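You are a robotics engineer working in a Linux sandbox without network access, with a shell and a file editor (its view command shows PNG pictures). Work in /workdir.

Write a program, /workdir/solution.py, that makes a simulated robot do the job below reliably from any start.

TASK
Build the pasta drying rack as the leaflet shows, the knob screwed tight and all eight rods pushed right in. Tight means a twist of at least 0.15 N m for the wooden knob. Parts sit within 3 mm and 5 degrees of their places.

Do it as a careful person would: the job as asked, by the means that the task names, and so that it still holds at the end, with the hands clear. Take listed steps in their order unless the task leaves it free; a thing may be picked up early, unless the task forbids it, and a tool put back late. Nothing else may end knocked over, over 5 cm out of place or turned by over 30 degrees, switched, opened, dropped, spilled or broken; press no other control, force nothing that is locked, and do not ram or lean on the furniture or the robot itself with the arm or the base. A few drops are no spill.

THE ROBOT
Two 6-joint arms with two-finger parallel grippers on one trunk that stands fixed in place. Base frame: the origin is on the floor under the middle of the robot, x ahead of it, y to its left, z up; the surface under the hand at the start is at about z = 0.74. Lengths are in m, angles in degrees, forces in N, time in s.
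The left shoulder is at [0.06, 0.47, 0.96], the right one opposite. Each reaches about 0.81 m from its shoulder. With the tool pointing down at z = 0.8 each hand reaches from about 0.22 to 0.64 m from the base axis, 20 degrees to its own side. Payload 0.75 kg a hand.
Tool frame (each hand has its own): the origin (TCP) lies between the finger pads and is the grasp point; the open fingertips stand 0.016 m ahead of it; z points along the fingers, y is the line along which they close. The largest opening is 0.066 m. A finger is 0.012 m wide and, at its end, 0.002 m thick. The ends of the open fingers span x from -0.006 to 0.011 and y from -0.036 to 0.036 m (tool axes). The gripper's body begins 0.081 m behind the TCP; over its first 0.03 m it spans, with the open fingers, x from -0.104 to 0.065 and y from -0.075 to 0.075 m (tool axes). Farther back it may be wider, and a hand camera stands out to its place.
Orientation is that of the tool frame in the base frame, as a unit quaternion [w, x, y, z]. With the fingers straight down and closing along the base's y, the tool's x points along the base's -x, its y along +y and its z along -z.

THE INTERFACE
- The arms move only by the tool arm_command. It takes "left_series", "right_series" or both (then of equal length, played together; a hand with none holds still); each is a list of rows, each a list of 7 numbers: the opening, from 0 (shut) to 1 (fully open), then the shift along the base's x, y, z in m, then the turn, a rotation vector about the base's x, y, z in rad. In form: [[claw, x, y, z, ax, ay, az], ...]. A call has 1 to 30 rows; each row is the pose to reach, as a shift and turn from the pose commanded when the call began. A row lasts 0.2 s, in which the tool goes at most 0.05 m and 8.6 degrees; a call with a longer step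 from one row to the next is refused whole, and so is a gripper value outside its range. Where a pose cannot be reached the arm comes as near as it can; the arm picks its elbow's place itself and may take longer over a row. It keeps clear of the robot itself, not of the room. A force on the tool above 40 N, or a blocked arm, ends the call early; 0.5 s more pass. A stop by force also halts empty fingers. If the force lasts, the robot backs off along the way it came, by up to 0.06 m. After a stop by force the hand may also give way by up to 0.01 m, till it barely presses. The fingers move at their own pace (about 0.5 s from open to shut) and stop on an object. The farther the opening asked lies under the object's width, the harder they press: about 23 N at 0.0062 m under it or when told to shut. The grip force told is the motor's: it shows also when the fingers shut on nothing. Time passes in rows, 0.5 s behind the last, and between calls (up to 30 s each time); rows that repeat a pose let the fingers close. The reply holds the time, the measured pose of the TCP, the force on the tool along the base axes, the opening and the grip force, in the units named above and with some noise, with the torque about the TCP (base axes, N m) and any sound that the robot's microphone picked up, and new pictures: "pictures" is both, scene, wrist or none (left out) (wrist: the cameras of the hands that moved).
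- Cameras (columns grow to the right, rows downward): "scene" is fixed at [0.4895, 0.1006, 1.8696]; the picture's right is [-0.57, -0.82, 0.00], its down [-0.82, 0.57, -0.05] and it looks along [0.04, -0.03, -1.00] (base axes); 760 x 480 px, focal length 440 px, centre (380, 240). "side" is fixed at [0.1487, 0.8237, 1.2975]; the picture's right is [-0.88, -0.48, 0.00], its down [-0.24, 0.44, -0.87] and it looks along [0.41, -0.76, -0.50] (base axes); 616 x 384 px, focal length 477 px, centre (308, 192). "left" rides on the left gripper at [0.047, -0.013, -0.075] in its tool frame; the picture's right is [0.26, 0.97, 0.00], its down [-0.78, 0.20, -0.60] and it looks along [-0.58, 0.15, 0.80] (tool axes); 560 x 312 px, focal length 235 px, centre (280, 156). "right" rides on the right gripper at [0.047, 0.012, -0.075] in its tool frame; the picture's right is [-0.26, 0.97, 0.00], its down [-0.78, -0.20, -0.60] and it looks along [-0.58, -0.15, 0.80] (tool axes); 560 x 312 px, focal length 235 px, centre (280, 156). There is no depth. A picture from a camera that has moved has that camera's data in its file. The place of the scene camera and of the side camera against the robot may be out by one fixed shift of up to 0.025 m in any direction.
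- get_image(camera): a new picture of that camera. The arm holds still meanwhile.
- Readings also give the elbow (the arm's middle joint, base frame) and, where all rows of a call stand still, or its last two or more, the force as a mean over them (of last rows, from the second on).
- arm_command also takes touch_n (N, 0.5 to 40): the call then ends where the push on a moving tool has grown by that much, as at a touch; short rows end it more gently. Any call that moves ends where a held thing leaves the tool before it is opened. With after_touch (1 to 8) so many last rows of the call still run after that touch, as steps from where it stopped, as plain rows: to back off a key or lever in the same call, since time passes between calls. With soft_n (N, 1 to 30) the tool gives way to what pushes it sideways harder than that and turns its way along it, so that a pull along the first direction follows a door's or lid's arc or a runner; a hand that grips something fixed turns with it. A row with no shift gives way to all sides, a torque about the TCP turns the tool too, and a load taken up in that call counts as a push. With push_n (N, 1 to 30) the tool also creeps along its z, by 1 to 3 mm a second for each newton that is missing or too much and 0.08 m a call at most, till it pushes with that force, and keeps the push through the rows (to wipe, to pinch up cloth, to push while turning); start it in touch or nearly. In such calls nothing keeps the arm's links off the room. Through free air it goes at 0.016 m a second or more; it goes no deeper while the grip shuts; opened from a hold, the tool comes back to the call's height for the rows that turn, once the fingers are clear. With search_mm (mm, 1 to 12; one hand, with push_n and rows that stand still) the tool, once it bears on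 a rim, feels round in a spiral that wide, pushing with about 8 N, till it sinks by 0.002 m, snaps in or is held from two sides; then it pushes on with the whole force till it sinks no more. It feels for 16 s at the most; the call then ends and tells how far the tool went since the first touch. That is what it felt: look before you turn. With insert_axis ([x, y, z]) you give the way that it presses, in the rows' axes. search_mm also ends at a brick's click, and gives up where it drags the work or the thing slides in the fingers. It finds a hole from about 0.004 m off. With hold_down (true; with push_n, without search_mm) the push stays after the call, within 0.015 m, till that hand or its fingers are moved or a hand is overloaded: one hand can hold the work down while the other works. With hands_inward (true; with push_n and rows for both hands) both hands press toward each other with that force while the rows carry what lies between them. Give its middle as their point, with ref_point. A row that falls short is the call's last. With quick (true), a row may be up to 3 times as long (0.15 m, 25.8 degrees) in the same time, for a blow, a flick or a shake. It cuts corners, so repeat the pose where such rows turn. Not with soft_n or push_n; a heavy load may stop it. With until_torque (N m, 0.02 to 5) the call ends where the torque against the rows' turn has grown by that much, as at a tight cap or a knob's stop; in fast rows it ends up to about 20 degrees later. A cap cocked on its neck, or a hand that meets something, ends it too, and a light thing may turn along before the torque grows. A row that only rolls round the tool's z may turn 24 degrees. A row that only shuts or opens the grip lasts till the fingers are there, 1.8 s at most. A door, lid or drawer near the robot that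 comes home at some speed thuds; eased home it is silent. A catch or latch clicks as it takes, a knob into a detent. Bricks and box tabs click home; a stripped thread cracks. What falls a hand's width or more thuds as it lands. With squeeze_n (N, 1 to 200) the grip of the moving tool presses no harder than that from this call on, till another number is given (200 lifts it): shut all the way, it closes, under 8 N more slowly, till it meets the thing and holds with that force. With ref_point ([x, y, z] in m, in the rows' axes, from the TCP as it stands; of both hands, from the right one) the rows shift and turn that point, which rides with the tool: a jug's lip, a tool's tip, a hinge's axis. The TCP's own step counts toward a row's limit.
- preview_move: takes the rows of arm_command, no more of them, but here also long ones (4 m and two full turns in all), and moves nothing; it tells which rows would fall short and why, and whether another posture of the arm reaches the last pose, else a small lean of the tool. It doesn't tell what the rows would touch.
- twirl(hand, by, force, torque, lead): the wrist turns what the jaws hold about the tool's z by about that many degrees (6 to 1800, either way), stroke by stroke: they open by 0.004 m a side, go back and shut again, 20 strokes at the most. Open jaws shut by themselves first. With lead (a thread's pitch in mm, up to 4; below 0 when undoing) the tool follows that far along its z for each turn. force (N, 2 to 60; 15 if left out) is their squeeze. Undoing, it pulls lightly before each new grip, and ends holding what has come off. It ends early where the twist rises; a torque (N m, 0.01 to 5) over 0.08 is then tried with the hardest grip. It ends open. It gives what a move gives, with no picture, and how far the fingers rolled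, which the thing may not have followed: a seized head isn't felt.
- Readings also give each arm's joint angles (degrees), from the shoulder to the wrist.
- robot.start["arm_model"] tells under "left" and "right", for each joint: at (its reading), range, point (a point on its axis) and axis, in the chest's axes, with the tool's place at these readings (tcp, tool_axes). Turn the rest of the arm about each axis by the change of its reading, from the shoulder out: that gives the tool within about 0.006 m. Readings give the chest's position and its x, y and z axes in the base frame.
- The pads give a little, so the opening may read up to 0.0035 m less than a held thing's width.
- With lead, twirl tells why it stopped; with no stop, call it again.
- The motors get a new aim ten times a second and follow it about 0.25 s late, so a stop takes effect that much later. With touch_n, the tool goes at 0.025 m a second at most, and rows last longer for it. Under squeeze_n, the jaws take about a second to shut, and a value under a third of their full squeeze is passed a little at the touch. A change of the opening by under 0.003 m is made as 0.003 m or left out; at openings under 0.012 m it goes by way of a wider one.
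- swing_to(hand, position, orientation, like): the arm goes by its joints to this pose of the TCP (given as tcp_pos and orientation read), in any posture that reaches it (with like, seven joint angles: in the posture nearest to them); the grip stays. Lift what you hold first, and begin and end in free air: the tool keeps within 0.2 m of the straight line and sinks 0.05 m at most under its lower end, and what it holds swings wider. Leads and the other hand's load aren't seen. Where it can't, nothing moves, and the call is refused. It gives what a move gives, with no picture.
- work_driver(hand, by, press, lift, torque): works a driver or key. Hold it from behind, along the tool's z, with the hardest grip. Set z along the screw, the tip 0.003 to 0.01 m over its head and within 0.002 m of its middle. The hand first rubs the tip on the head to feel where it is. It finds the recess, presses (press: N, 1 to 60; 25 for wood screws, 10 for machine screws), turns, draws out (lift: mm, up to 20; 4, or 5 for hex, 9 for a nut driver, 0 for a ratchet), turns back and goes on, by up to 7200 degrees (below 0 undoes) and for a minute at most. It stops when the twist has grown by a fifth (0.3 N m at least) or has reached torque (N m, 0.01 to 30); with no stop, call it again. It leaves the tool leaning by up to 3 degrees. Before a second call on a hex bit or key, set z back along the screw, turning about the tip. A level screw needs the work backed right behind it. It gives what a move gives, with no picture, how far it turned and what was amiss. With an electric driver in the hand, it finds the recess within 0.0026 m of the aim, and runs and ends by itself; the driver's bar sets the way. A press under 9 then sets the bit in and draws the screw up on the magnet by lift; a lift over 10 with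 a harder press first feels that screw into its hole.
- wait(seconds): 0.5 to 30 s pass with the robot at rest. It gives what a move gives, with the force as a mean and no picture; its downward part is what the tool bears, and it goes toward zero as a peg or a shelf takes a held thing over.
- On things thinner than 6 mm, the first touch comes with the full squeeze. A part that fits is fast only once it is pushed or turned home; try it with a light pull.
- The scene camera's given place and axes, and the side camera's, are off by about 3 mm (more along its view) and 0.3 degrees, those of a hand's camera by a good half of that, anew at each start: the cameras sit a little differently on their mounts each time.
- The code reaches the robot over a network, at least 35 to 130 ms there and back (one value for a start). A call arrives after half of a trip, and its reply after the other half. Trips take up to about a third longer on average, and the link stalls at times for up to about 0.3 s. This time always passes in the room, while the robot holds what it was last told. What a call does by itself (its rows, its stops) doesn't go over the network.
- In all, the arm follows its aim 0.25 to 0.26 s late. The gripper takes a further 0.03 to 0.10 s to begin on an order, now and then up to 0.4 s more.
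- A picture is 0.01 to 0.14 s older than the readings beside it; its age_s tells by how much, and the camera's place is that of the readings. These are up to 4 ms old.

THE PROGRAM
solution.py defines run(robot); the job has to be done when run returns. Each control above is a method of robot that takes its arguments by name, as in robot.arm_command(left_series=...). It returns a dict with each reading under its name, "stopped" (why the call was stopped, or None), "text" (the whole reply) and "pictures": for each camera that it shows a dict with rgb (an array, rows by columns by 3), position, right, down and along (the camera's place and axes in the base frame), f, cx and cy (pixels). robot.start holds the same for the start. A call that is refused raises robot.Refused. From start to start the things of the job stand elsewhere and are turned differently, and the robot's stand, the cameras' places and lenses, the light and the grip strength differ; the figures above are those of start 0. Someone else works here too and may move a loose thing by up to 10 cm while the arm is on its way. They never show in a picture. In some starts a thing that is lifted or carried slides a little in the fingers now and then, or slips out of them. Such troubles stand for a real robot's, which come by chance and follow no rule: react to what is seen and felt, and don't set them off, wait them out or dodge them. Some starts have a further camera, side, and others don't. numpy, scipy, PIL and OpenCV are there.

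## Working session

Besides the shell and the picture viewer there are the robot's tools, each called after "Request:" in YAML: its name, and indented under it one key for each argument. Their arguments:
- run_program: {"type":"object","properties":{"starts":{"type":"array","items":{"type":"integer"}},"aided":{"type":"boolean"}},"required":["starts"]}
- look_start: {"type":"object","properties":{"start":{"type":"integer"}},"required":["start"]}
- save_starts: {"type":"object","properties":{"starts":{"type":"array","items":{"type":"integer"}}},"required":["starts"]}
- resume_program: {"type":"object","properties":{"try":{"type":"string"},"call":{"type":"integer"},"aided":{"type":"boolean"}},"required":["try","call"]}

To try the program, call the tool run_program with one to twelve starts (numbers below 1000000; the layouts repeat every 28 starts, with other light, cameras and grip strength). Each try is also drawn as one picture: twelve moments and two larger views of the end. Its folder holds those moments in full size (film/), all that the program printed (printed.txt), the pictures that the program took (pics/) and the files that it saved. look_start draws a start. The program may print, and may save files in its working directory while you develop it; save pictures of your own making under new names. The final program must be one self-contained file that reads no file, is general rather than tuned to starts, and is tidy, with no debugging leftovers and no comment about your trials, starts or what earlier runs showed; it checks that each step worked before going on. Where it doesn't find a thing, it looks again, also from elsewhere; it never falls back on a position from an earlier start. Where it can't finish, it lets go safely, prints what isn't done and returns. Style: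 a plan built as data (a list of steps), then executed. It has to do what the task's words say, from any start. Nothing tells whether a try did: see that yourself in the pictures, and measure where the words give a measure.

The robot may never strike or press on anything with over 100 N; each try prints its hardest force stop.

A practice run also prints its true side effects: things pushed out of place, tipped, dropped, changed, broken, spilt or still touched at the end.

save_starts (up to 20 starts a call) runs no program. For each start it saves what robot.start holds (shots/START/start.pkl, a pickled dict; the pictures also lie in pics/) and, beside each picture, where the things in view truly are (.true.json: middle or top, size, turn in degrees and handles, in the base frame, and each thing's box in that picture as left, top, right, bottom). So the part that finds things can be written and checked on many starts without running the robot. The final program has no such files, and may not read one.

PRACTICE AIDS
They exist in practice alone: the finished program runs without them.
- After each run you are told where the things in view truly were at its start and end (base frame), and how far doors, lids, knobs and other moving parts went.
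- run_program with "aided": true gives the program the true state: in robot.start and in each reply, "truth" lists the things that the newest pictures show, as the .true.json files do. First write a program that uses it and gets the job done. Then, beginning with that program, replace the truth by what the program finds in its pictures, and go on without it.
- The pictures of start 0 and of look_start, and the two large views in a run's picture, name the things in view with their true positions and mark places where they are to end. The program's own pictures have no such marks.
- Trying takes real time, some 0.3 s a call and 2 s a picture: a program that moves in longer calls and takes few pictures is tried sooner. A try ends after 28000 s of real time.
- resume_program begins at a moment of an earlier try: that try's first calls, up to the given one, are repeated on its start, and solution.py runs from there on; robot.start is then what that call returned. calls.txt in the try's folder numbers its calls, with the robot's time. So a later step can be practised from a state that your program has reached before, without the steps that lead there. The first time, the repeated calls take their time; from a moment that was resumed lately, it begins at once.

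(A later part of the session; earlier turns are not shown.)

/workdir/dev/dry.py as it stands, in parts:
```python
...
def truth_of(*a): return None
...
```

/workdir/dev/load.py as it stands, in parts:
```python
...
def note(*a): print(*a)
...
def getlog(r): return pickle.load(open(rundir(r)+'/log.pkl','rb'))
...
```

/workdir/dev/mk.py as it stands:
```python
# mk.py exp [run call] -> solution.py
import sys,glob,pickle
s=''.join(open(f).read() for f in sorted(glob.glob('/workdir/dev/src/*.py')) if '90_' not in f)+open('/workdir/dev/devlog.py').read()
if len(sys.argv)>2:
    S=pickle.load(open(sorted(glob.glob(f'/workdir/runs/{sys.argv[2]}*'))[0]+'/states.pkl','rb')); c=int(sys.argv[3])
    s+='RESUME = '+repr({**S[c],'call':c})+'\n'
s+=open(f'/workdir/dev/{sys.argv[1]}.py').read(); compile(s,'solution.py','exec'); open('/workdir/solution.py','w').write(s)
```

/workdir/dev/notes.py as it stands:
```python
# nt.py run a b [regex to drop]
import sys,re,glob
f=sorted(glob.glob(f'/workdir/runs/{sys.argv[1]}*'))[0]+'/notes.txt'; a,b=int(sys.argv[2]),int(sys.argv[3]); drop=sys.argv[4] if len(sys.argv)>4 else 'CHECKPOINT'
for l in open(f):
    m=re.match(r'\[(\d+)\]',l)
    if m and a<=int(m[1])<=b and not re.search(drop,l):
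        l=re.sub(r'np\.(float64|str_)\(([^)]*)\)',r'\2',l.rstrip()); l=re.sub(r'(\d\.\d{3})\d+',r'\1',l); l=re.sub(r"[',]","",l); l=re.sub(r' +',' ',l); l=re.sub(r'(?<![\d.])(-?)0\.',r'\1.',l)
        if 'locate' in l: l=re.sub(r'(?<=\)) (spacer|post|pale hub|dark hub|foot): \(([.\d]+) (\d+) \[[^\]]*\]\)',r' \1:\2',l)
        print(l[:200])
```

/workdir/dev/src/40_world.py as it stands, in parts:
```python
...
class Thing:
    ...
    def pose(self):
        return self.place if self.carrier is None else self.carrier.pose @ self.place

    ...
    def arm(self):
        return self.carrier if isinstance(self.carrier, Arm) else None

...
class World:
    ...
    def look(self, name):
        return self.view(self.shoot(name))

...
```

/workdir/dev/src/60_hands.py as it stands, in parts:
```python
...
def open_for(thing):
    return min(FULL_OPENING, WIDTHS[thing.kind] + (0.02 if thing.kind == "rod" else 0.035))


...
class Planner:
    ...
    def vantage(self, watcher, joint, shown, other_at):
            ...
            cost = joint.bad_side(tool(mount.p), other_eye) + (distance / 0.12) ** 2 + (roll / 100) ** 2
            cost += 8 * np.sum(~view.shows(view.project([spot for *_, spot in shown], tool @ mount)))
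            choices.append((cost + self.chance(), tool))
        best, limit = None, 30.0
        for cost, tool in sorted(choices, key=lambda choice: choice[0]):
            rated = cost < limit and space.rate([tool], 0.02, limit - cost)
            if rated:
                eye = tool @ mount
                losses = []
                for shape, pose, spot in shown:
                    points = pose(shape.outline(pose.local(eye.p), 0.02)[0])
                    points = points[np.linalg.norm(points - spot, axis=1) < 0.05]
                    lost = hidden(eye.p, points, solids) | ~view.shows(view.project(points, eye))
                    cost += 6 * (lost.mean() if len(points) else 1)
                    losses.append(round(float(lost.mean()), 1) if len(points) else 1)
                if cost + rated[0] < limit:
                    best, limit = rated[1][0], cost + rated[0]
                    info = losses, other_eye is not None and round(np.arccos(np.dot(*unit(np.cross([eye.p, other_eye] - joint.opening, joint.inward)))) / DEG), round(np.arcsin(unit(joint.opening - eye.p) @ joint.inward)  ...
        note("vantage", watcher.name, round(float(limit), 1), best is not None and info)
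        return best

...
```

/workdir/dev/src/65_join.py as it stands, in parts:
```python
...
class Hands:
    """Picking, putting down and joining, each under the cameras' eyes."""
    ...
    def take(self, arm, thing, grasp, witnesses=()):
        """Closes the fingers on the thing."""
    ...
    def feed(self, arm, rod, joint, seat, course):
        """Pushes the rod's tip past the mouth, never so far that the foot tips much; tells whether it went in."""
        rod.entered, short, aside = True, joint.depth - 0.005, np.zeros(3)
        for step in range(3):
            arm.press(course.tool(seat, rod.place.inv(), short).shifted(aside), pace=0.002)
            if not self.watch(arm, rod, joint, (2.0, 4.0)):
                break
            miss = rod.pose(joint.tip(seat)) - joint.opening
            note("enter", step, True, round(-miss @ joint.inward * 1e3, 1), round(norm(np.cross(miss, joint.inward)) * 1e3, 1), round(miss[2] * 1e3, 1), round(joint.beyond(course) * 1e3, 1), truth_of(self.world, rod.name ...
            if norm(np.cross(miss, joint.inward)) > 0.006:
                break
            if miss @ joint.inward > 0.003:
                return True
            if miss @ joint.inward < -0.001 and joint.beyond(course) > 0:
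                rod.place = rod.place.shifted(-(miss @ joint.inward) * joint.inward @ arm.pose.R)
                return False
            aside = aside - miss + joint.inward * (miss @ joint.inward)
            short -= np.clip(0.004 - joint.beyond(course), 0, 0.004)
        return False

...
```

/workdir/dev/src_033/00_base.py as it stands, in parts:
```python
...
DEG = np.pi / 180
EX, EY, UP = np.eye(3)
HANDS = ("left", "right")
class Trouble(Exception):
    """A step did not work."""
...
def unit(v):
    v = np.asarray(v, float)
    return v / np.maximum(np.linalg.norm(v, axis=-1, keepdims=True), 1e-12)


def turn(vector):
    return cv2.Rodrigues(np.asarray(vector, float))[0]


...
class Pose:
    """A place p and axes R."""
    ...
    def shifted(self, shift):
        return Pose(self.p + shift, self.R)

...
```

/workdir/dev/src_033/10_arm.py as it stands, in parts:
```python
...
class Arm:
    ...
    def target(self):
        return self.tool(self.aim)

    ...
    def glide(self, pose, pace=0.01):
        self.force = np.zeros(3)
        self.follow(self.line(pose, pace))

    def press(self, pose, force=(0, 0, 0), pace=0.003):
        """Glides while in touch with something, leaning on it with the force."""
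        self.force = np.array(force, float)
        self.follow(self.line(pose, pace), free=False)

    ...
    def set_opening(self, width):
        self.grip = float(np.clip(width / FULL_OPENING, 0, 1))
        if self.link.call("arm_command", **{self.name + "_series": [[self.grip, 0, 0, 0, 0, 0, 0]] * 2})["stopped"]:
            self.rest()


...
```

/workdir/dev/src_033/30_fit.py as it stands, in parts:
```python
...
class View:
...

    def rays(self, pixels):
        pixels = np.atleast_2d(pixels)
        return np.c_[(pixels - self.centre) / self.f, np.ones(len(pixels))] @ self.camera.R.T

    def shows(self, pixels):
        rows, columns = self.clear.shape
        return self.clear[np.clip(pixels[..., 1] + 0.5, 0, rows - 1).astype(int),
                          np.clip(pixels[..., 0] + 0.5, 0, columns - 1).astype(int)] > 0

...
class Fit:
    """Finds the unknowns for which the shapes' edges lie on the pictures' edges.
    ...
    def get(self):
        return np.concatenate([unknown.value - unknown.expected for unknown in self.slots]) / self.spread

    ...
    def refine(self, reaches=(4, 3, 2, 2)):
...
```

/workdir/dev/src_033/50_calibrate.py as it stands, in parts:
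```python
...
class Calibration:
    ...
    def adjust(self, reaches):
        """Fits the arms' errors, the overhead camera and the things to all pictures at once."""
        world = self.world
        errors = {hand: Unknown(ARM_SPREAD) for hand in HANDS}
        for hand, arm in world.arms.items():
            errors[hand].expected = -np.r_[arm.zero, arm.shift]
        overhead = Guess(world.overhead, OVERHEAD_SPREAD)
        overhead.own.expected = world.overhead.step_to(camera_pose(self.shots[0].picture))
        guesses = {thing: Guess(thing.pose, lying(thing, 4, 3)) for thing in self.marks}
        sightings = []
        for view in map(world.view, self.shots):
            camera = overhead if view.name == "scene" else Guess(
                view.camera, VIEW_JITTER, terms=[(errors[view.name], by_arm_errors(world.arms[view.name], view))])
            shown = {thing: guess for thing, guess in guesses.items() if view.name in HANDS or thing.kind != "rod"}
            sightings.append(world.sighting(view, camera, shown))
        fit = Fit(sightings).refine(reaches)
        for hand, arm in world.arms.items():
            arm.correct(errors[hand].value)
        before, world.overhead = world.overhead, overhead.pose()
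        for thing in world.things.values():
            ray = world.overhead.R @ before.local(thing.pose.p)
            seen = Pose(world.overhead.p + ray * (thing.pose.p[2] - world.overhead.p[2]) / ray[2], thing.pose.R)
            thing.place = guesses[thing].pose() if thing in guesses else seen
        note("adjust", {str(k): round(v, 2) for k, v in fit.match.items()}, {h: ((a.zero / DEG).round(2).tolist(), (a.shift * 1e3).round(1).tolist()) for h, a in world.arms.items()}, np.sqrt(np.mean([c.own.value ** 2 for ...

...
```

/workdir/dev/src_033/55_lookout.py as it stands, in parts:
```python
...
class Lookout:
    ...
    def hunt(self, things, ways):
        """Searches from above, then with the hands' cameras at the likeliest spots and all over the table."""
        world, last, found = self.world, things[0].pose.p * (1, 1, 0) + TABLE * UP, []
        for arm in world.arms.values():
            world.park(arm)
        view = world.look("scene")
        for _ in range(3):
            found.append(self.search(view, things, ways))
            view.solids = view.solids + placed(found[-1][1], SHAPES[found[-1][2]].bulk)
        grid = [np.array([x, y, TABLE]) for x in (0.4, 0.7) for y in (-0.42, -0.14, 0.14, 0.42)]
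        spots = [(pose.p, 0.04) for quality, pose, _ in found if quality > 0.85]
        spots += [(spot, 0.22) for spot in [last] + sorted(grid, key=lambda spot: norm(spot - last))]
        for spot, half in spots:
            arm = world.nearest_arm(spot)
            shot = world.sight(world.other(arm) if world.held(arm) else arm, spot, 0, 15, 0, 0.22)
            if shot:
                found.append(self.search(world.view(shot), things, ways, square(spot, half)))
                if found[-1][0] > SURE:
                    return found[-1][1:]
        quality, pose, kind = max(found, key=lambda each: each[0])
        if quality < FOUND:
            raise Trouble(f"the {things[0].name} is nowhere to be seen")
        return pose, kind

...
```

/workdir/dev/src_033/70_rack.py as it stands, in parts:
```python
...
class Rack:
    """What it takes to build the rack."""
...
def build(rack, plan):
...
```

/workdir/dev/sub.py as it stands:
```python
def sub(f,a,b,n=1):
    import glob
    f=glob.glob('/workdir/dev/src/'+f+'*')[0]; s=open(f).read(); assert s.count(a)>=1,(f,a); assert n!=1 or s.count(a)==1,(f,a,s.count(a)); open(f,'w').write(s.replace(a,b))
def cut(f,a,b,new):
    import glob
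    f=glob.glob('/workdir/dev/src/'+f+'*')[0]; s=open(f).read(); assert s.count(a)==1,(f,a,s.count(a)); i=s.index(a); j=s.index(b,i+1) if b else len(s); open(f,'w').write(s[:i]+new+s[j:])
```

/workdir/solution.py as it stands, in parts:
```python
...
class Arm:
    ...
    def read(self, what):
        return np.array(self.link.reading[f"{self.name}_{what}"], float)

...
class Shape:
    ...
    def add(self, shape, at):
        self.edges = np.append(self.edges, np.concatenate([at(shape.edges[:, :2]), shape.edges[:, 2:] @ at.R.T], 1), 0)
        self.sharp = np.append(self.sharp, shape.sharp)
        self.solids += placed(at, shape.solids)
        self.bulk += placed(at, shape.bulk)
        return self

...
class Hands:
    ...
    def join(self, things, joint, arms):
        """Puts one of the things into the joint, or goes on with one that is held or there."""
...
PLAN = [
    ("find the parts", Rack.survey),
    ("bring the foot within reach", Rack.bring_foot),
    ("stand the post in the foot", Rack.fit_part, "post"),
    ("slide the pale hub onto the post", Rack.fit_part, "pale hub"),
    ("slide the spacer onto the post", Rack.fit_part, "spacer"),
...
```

```bash
cd /workdir; python3 -c "import pyflakes" ; python3 -c "import pycodestyle"; python3 --version; cat > dev/final.py <<'EOF'
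# final.py -> solution.py : the program without the development lines
import glob,re,ast,sys
lines=''.join(open(f).read() for f in sorted(glob.glob('/workdir/dev/src/*.py'))).split('\n')
s='\n'.join(l for l in lines if not re.match(r'\s*(note|keep_fit|servo_log|checkpoint)\(',l) and not l.endswith('# dev'))
s=open('/workdir/dev/head.txt').read()+s
T=ast.parse(s); open(sys.argv[1] if len(sys.argv)>1 else '/workdir/solution.py','w').write(s)
import builtins,collections
loads=collections.Counter(n.id for n in ast.walk(T) if isinstance(n,ast.Name) and isinstance(n.ctx,ast.Load))
attrs=collections.Counter(n.attr for n in ast.walk(T) if isinstance(n,ast.Attribute) and isinstance(n.ctx,ast.Load))
top=set()
for n in T.body:
    if isinstance(n,(ast.FunctionDef,ast.ClassDef)): top.add(n.name)
    elif isinstance(n,ast.Assign): top|={m.id for t in n.targets for m in ast.walk(t) if isinstance(m,ast.Name) and isinstance(m.ctx,ast.Store)}
    elif isinstance(n,(ast.Import,ast.ImportFrom)): top|={a.asname or a.name for a in n.names}
print('unused top',[n for n in top if not loads[n]])
for c in T.body:
    for f in (c.body if isinstance(c,ast.ClassDef) else [c]):
        if isinstance(f,ast.FunctionDef):
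            st={n.id for n in ast.walk(f) if isinstance(n,ast.Name) and isinstance(n.ctx,ast.Store)}|{a.arg for a in ast.walk(f) if isinstance(a,ast.arg)}|{n.name for n in ast.walk(f) if isinstance(n,(ast.FunctionDef,ast.ExceptHandler)) and n is not f and n.name}
            ld={n.id for n in ast.walk(f) if isinstance(n,ast.Name) and isinstance(n.ctx,ast.Load)}
            if st-ld-{'_','self'}: print('unused',f.name,st-ld-{'_','self'})
            if ld-st-top-set(dir(builtins)): print('UNDEFINED',f.name,ld-st-top-set(dir(builtins)))
            if c is not f and not attrs[f.name] and not f.name.startswith('__'): print('unused method',f.name)
print('unused attrs',{n.attr for n in ast.walk(T) if isinstance(n,ast.Attribute) and isinstance(n.ctx,ast.Store) and not attrs[n.attr]})
L=s.split('\n'); print(len(L),'lines; over 120:',sum(len(l)>120 for l in L),'over 130:',sum(len(l)>130 for l in L))
EOF
cat > dev/head.txt <<'EOF'
"""Builds the pasta drying rack: foot, post, pale hub, spacer, dark hub, knob and eight rods.

The parts are found by fitting their shapes to the pictures, which also tell the errors of the arms and cameras.
One hand joins each part while the other hand's camera watches, and each joint is checked before the next step.
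The steps are listed in PLAN, at the end of the file.
"""
EOF
python3 dev/final.py /tmp/final.py
```

```text
Python 3.13.15
unused top []
unused method rays
unused adjust {'fit'}
unused review {'places'}
unused vantage {'info'}
unused shift {'place'}
unused feed {'step'}
unused attrs set()
2447 lines; over 120: 53 over 130: 10Traceback (most recent call last):
  File "<string>", line 1, in <module>
    import pyflakes
ModuleNotFoundError: No module named 'pyflakes'
Traceback (most recent call last):
  File "<string>", line 1, in <module>
    import pycodestyle
ModuleNotFoundError: No module named 'pycodestyle'
```

```bash
cd /workdir; cat > dev/ed3.py <<'EOF'
from sub import *
cut('30','    def rays(self','    def shows','')
sub('50','fit = Fit(sightings).refine(reaches)','Fit(sightings).refine(reaches)')
cut('50','        note("adjust"','\n\n    def run','        note("adjust", {h: ((a.zero / DEG).round(2).tolist(), (a.shift * 1e3).round(1).tolist()) for h, a in world.arms.items()})')
sub('60','                losses = []\n','                losses = []  # dev\n')
sub('60','if len(points) else 1)\n                if cost','if len(points) else 1)  # dev\n                if cost')
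sub('60','round(rated[0], 1)\n','round(rated[0], 1)  # dev\n')
sub('65','''        for step in range(3):
            arm.press(course''','''        for _ in range(3):
            arm.press(course''')
sub('65','note("enter", step, True, round(-miss','note("enter", _ + 0, True, round(-miss')
EOF
cd dev; python3 ed3.py; cd ..; python3 dev/final.py /tmp/final.py
cat > dev/t34.py <<'EOF'
exec(open('/workdir/dev/load.py').read())
for d in sorted(glob.glob('/workdir/runs/03[123]*')):
    if not os.path.exists(d+'/notes.txt'): continue
    txt=open(d+'/notes.txt').read()
    import re
    for m in re.finditer(r'\[(\d+)\] STOP (\w+) (.*)',txt):
        if 'torque' in m[3]: continue
        L=getlog(d.split('/')[-1]); i=int(m[1]); h=[h for h in HANDS if h+'_series' in L[i][1]]
        h=h[0] if h else 'left'
        print(d[-12:],i,m[3][:70],h,'from',L[i-1][2][h+'_tcp_pos'],'to',L[i][2][h+'_tcp_pos'],len(L[i][1].get(h+'_series',[])),round(L[i][2]['time_s']-L[i-1][2]['time_s'],1), re.findall(r'\[(\d+)\] closed (\D*\d?) ',txt[:m.start()])[-1:])
EOF
python3 dev/t34.py
```

```text
unused top []
unused review {'places'}
unused shift {'place'}
unused attrs set()
2440 lines; over 120: 52 over 130: 9
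031_start115 82 stopped in row 19 (left hand): the arm was blocked (hand on something  left from [0.43, -0.0165, 0.776] to [0.3953, -0.0431, 0.7755] 25 4.4 [('54', 'spacer')]
032_start161 61 stopped in row 5 (left hand): the force on the tool passed its limit a left from [0.41, -0.0015, 0.7801] to [0.4112, -0.0005, 0.7782] 12 1.6 []
033_start170 783 stopped in row 5 (right hand): the held thing left the tool; the comma right from [0.4457, -0.2167, 0.8178] to [0.479, -0.1672, 0.8748] 28 2.4 [('776', 'rod 7')]
033_start181 734 stopped in row 6 (right hand): the held thing left the tool; the comma right from [0.4871, -0.0532, 0.7662] to [0.4876, -0.0529, 0.7985] 12 2.2 [('733', 'rod 7')]
033_start195 651 stopped in row 7 (right hand): the held thing left the tool; the comma right from [0.3877, -0.241, 0.7694] to [0.3874, -0.2416, 0.8067] 12 2.4 [('650', 'rod 2')]
```

```bash
cd /workdir; for a in "170 783" "181 734" "195 651"; do set -- $a; python3 dev/notes.py 033_start$1 $(($2-8)) $(($2+40)) 'settle|review' | cut -c1-230 | head -24; echo; done
```

```text
[775] locate [right] .7 {rod 7: (.9 74 [-.0 -.4 -.2 -.0 -.0 -.0]) rod 5: (.44 11 [.2 1.0 -.3 -.0 -.0 -.3]) rod 6: (.85 18 [.0 .2 -.3 -.0 -.0 -.2])}
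[776] closed rod 7 10.7 33.3 [.49 .09 .88] ([.47 -.223 .76] -103.0 90)
[778] locate [right] 1.0 {rod 7: (.89 41 [-.0 .7 .7 -.0 .4 -.1])}
[778] CHECKPOINT rod 7 picked 778
[780] vantage left 3.7 ([.0 .0 .3] 111 29 201 .5)
[783] STOP arm_command stopped in row 5 (right hand): the held thing left the tool; the commanded pose is now the measured one
[784] TROUBLE the right arm was stopped in row 5 (right hand): the held thing left the tool; the commanded pose is now the measured one
[795] search scene [(rod 1.82 [.496 -.181 .76])]
[795] search scene [(rod 1.0 [.628 .701 .746])]
[795] search scene [(rod .95 [.714 .419 .746])]
[797] search right [(rod 1.8 [.498 -.177 .76])]
[797] fetch rod 7 6.2 right [-8. . 25.] 0
[800] locate [right] 1.5 {rod 7: (.98 81 [-5.1 -4.4 2.7 .5 1.6 1.1]) rod 5: (.68 25 [-.1 -.2 -.1 -.0 -.1 -1.3]) rod 6: (.86 35 [-.2 -.9 -.1 -.0 -.0 -.7])}
[800] ends rod 7 -1 .1 False
[802] locate [right] 1.5 {rod 7: (.97 75 [.5 -.1 .4 .1 -.0 -.0]) rod 5: (.61 9 [-.3 -1.6 .1 -.0 -.0 -.1]) rod 6: (.91 30 [-.2 -.8 -.2 -.0 -.0 -.9])}
[802] ends rod 7 1 .0 False
[804] locate [right] .7 {rod 7: (.85 70 [-.3 .1 -.3 .0 .1 .0]) rod 5: (0 0 [.0 .0 .0 .0 .0 .0]) rod 6: (.63 15 [-.0 -.2 -.1 -.0 -.0 -.2])}
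[805] closed rod 7 10.7 32.9 [ .36 -.97 -.19] ([.498 -.187 .762] -106.0 87)
[807] locate [right] 1.0 {rod 7: (.67 30 [.0 .5 .6 .0 -.6 .7])}
[807] locate [right] 4.0 {rod 7: (.85 40 [-1.2 .4 1.5 .0 -3.8 .4])}
[807] CHECKPOINT rod 7 picked 807
[812] TROUBLE the rod 7 has to be held in another way
[819] fetch rod 7 6.6 right [ -8. -. -25.] 0
[823] locate [right] 1.5 {rod 7: (.98 76 [1.3 -.2 1.0 -.0 -.4 .1]) rod 5: (.7 42 [-.2 -1.1 -.0 -.0 -.0 -.4]) rod 6: (.92 48 [.2 -1.1 -.1 -.0 -.0 -1.2])}

[728] locate [right] 1.5 {rod 7: (.91 74 [.1 .8 .1 .0 -.0 .2]) rod 8: (.93 51 [.0 1.1 .0 .0 -.0 .1])}
[728] ends rod 7 -18 1.1 False
[730] locate [right] 1.5 {rod 7: (.89 73 [-.5 -.8 .1 -.0 .0 -.1]) rod 8: (.82 36 [-.2 .4 .1 .0 .0 .2])}
[730] ends rod 7 -15 .9 False
[732] locate [right] .7 {rod 7: (.9 76 [-.5 .1 .1 -.0 .0 -.0]) rod 8: (.87 35 [.1 .5 -.3 .0 -.0 .2])}
[733] closed rod 7 10.6 32.3 [ .35 .16 -1.15] ([.465 -.062 .76] -62.0 90)
[734] STOP arm_command stopped in row 6 (right hand): the held thing left the tool; the commanded pose is now the measured one
[735] TROUBLE the right arm was stopped in row 6 (right hand): the held thing left the tool; the commanded pose is now the measured one
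[744] search scene [(rod 1.61 [.469 -.061 .76])]
[744] search scene [(rod 1.1 [.726 .399 .746])]
[744] search scene [(rod .93 [.401 -.02 .76])]
[746] search right [(rod 1.58 [.48 -.053 .76])]
[746] fetch rod 7 2.1 right [ -8.24 . -23.61] 10
[749] locate [right] 1.5 {rod 7: (.84 64 [-4.3 -1.6 -.9 -1.3 2.7 -.9]) rod 8: (.98 46 [-.5 .9 .0 -.0 .0 .1])}
[749] ends rod 7 -19 1.6 False
[753] locate [right] 1.5 {rod 7: (.82 67 [-1.4 -.8 1.3 -.3 .5 -.2]) rod 8: (.85 36 [-.5 1.0 .2 .0 .0 .3])}
[753] ends rod 7 -15 .9 False
[759] locate [right] .7 {rod 7: (.84 70 [-.1 .1 .6 .3 -.6 -.1]) rod 8: (.84 31 [-.2 .4 -.5 -.0 .0 .1])}
[760] closed rod 7 10.6 32.9 [ .88 -1.55 .99] ([.466 -.059 .76] -63.0 90)
[762] locate [right] 1.0 {rod 7: (.88 39 [-.0 .4 .1 .0 -.4 .2])}
[762] CHECKPOINT rod 7 picked 762
[764] vantage left 2.9 ([.0 .0 .2] 95 12 185 .2)
[769] locate [right left] 1 {rod 7: (.77 115 [1.2 .1 -.6 -.0 -2.5 -.1]) pale hub:.73 spacer:.81 dark hub:.58 post:.75 foot:.97}
[769] ends rod 7 3 2.8 False

[643] locate [right] 1.5 {rod 2: (.96 73 [-.4 .9 -.1 -.0 .0 .0]) rod 1: (.83 44 [-.1 .8 .0 -.0 .0 .6])}
[643] ends rod 2 0 .0 False
[645] locate [right] 1.5 {rod 2: (.93 74 [-.1 .3 -.2 -.0 .0 .0]) rod 1: (.86 42 [-1.0 .8 .0 -.0 .0 .6])}
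[645] ends rod 2 0 .0 False
[649] locate [right] .7 {rod 2: (.85 70 [-.4 .3 -.2 -.0 .0 .0]) rod 1: (.93 37 [-.8 1.0 -.3 -.0 .1 .6])}
[650] closed rod 2 10.8 21.0 [-.31 .14 -.28] ([.366 -.251 .76] -68.0 90)
[651] STOP arm_command stopped in row 7 (right hand): the held thing left the tool; the commanded pose is now the measured one
[652] TROUBLE the right arm was stopped in row 7 (right hand): the held thing left the tool; the commanded pose is now the measured one
[661] search scene [(rod 1.67 [.364 -.256 .76])]
[661] search scene [(rod 1.13 [.62 -.586 .746])]
[661] search scene [(rod .88 [.49 .081 .746])]
[663] search right [(rod 1.78 [.375 -.251 .76])]
[663] fetch rod 2 .9 right [-8.24 . 1.39] 10
[666] locate [right] 1.5 {rod 2: (.94 87 [-3.3 1.6 -.5 -.9 1.6 .0]) rod 1: (.84 55 [-.2 1.1 .0 -.0 .0 .5])}
[666] ends rod 2 0 .0 False
[668] locate [right] 1.5 {rod 2: (.93 90 [-.9 -.1 .7 .1 .1 -.1]) rod 1: (.87 53 [-.8 1.1 .0 -.0 .0 .6])}
[668] ends rod 2 -2 .1 False
[670] locate [right] .7 {rod 2: (.85 85 [.1 .1 -.3 .1 -.3 -.0]) rod 1: (.91 50 [-1.1 .8 -.3 -.1 .2 .6])}
[671] closed rod 2 10.8 21.1 [.2 .64 .48] ([.368 -.252 .76] -68.0 90)
[673] locate [right] 1.0 {rod 2: (.87 45 [.1 .4 .9 -.0 -.4 .0])}
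[673] CHECKPOINT rod 2 picked 673
[675] vantage left 6.1 ([.0 .1 .0] 50 -1 243 .9)
[681] locate [right left] 1 {rod 2: (.65 75 [1.7 -.1 .2 .0 -.9 .2]) dark hub:.8 pale hub:.7 spacer:.76 post:.84 foot:.89}
[681] locate [right left] 4 {rod 2: (.67 79 [3.2 -.1 .1 .0 -1.6 .0]) dark hub:.81 pale hub:.65 spacer:.82 post:.85 foot:.89}
```

```bash
cd /workdir; cat > dev/drop.py <<'EOF'
def experiment(W):
    R = np.random.default_rng(int(abs(W.link.reading['left_tcp_pos'][0] * 1e6 + W.link.reading['right_tcp_pos'][1] * 1e5)))
    todo = {k for k in KINDS if R.random() < KINDS[k]}
    pick = Hands.pick
    def faulty(self, arm, thing, grasp):
        if thing.kind not in todo:
            return pick(self, arm, thing, grasp)
        todo.discard(thing.kind)
        self.take(arm, thing, grasp)
        arm.glide(arm.target.shifted(R.uniform(0.03, 0.05) * UP), 0.006)
        if R.random() < 0.6:
            with contextlib.suppress(Trouble):
                way = unit((W.things['foot'].pose.p - arm.target.p) * (1, 1, 0)) * R.uniform(0.01, 0.04) + R.uniform(0, 0.05) * UP
                arm.glide(arm.target.shifted(way) @ Pose(R=turn(R.normal(size=3) * 8 * DEG)))
        arm.set_opening(open_for(thing)); arm.set_opening(0); arm.set_opening(0)
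        W.look(arm.name); W.look('scene')
        note('DROPPED', thing.name, thing.pose.p, truth_of(W, thing.name))
        raise Trouble('dropped')
    Hands.pick = faulty
    build(Rack(W), PLAN[:UPTO])
KINDS = {'post': 0.65, 'pale hub': 1, 'spacer': 1, 'dark hub': 1, 'knob': 1}
UPTO = 7
ATTEMPTS = 6
EOF
python3 dev/mk.py drop
```

```text
(no output)
```

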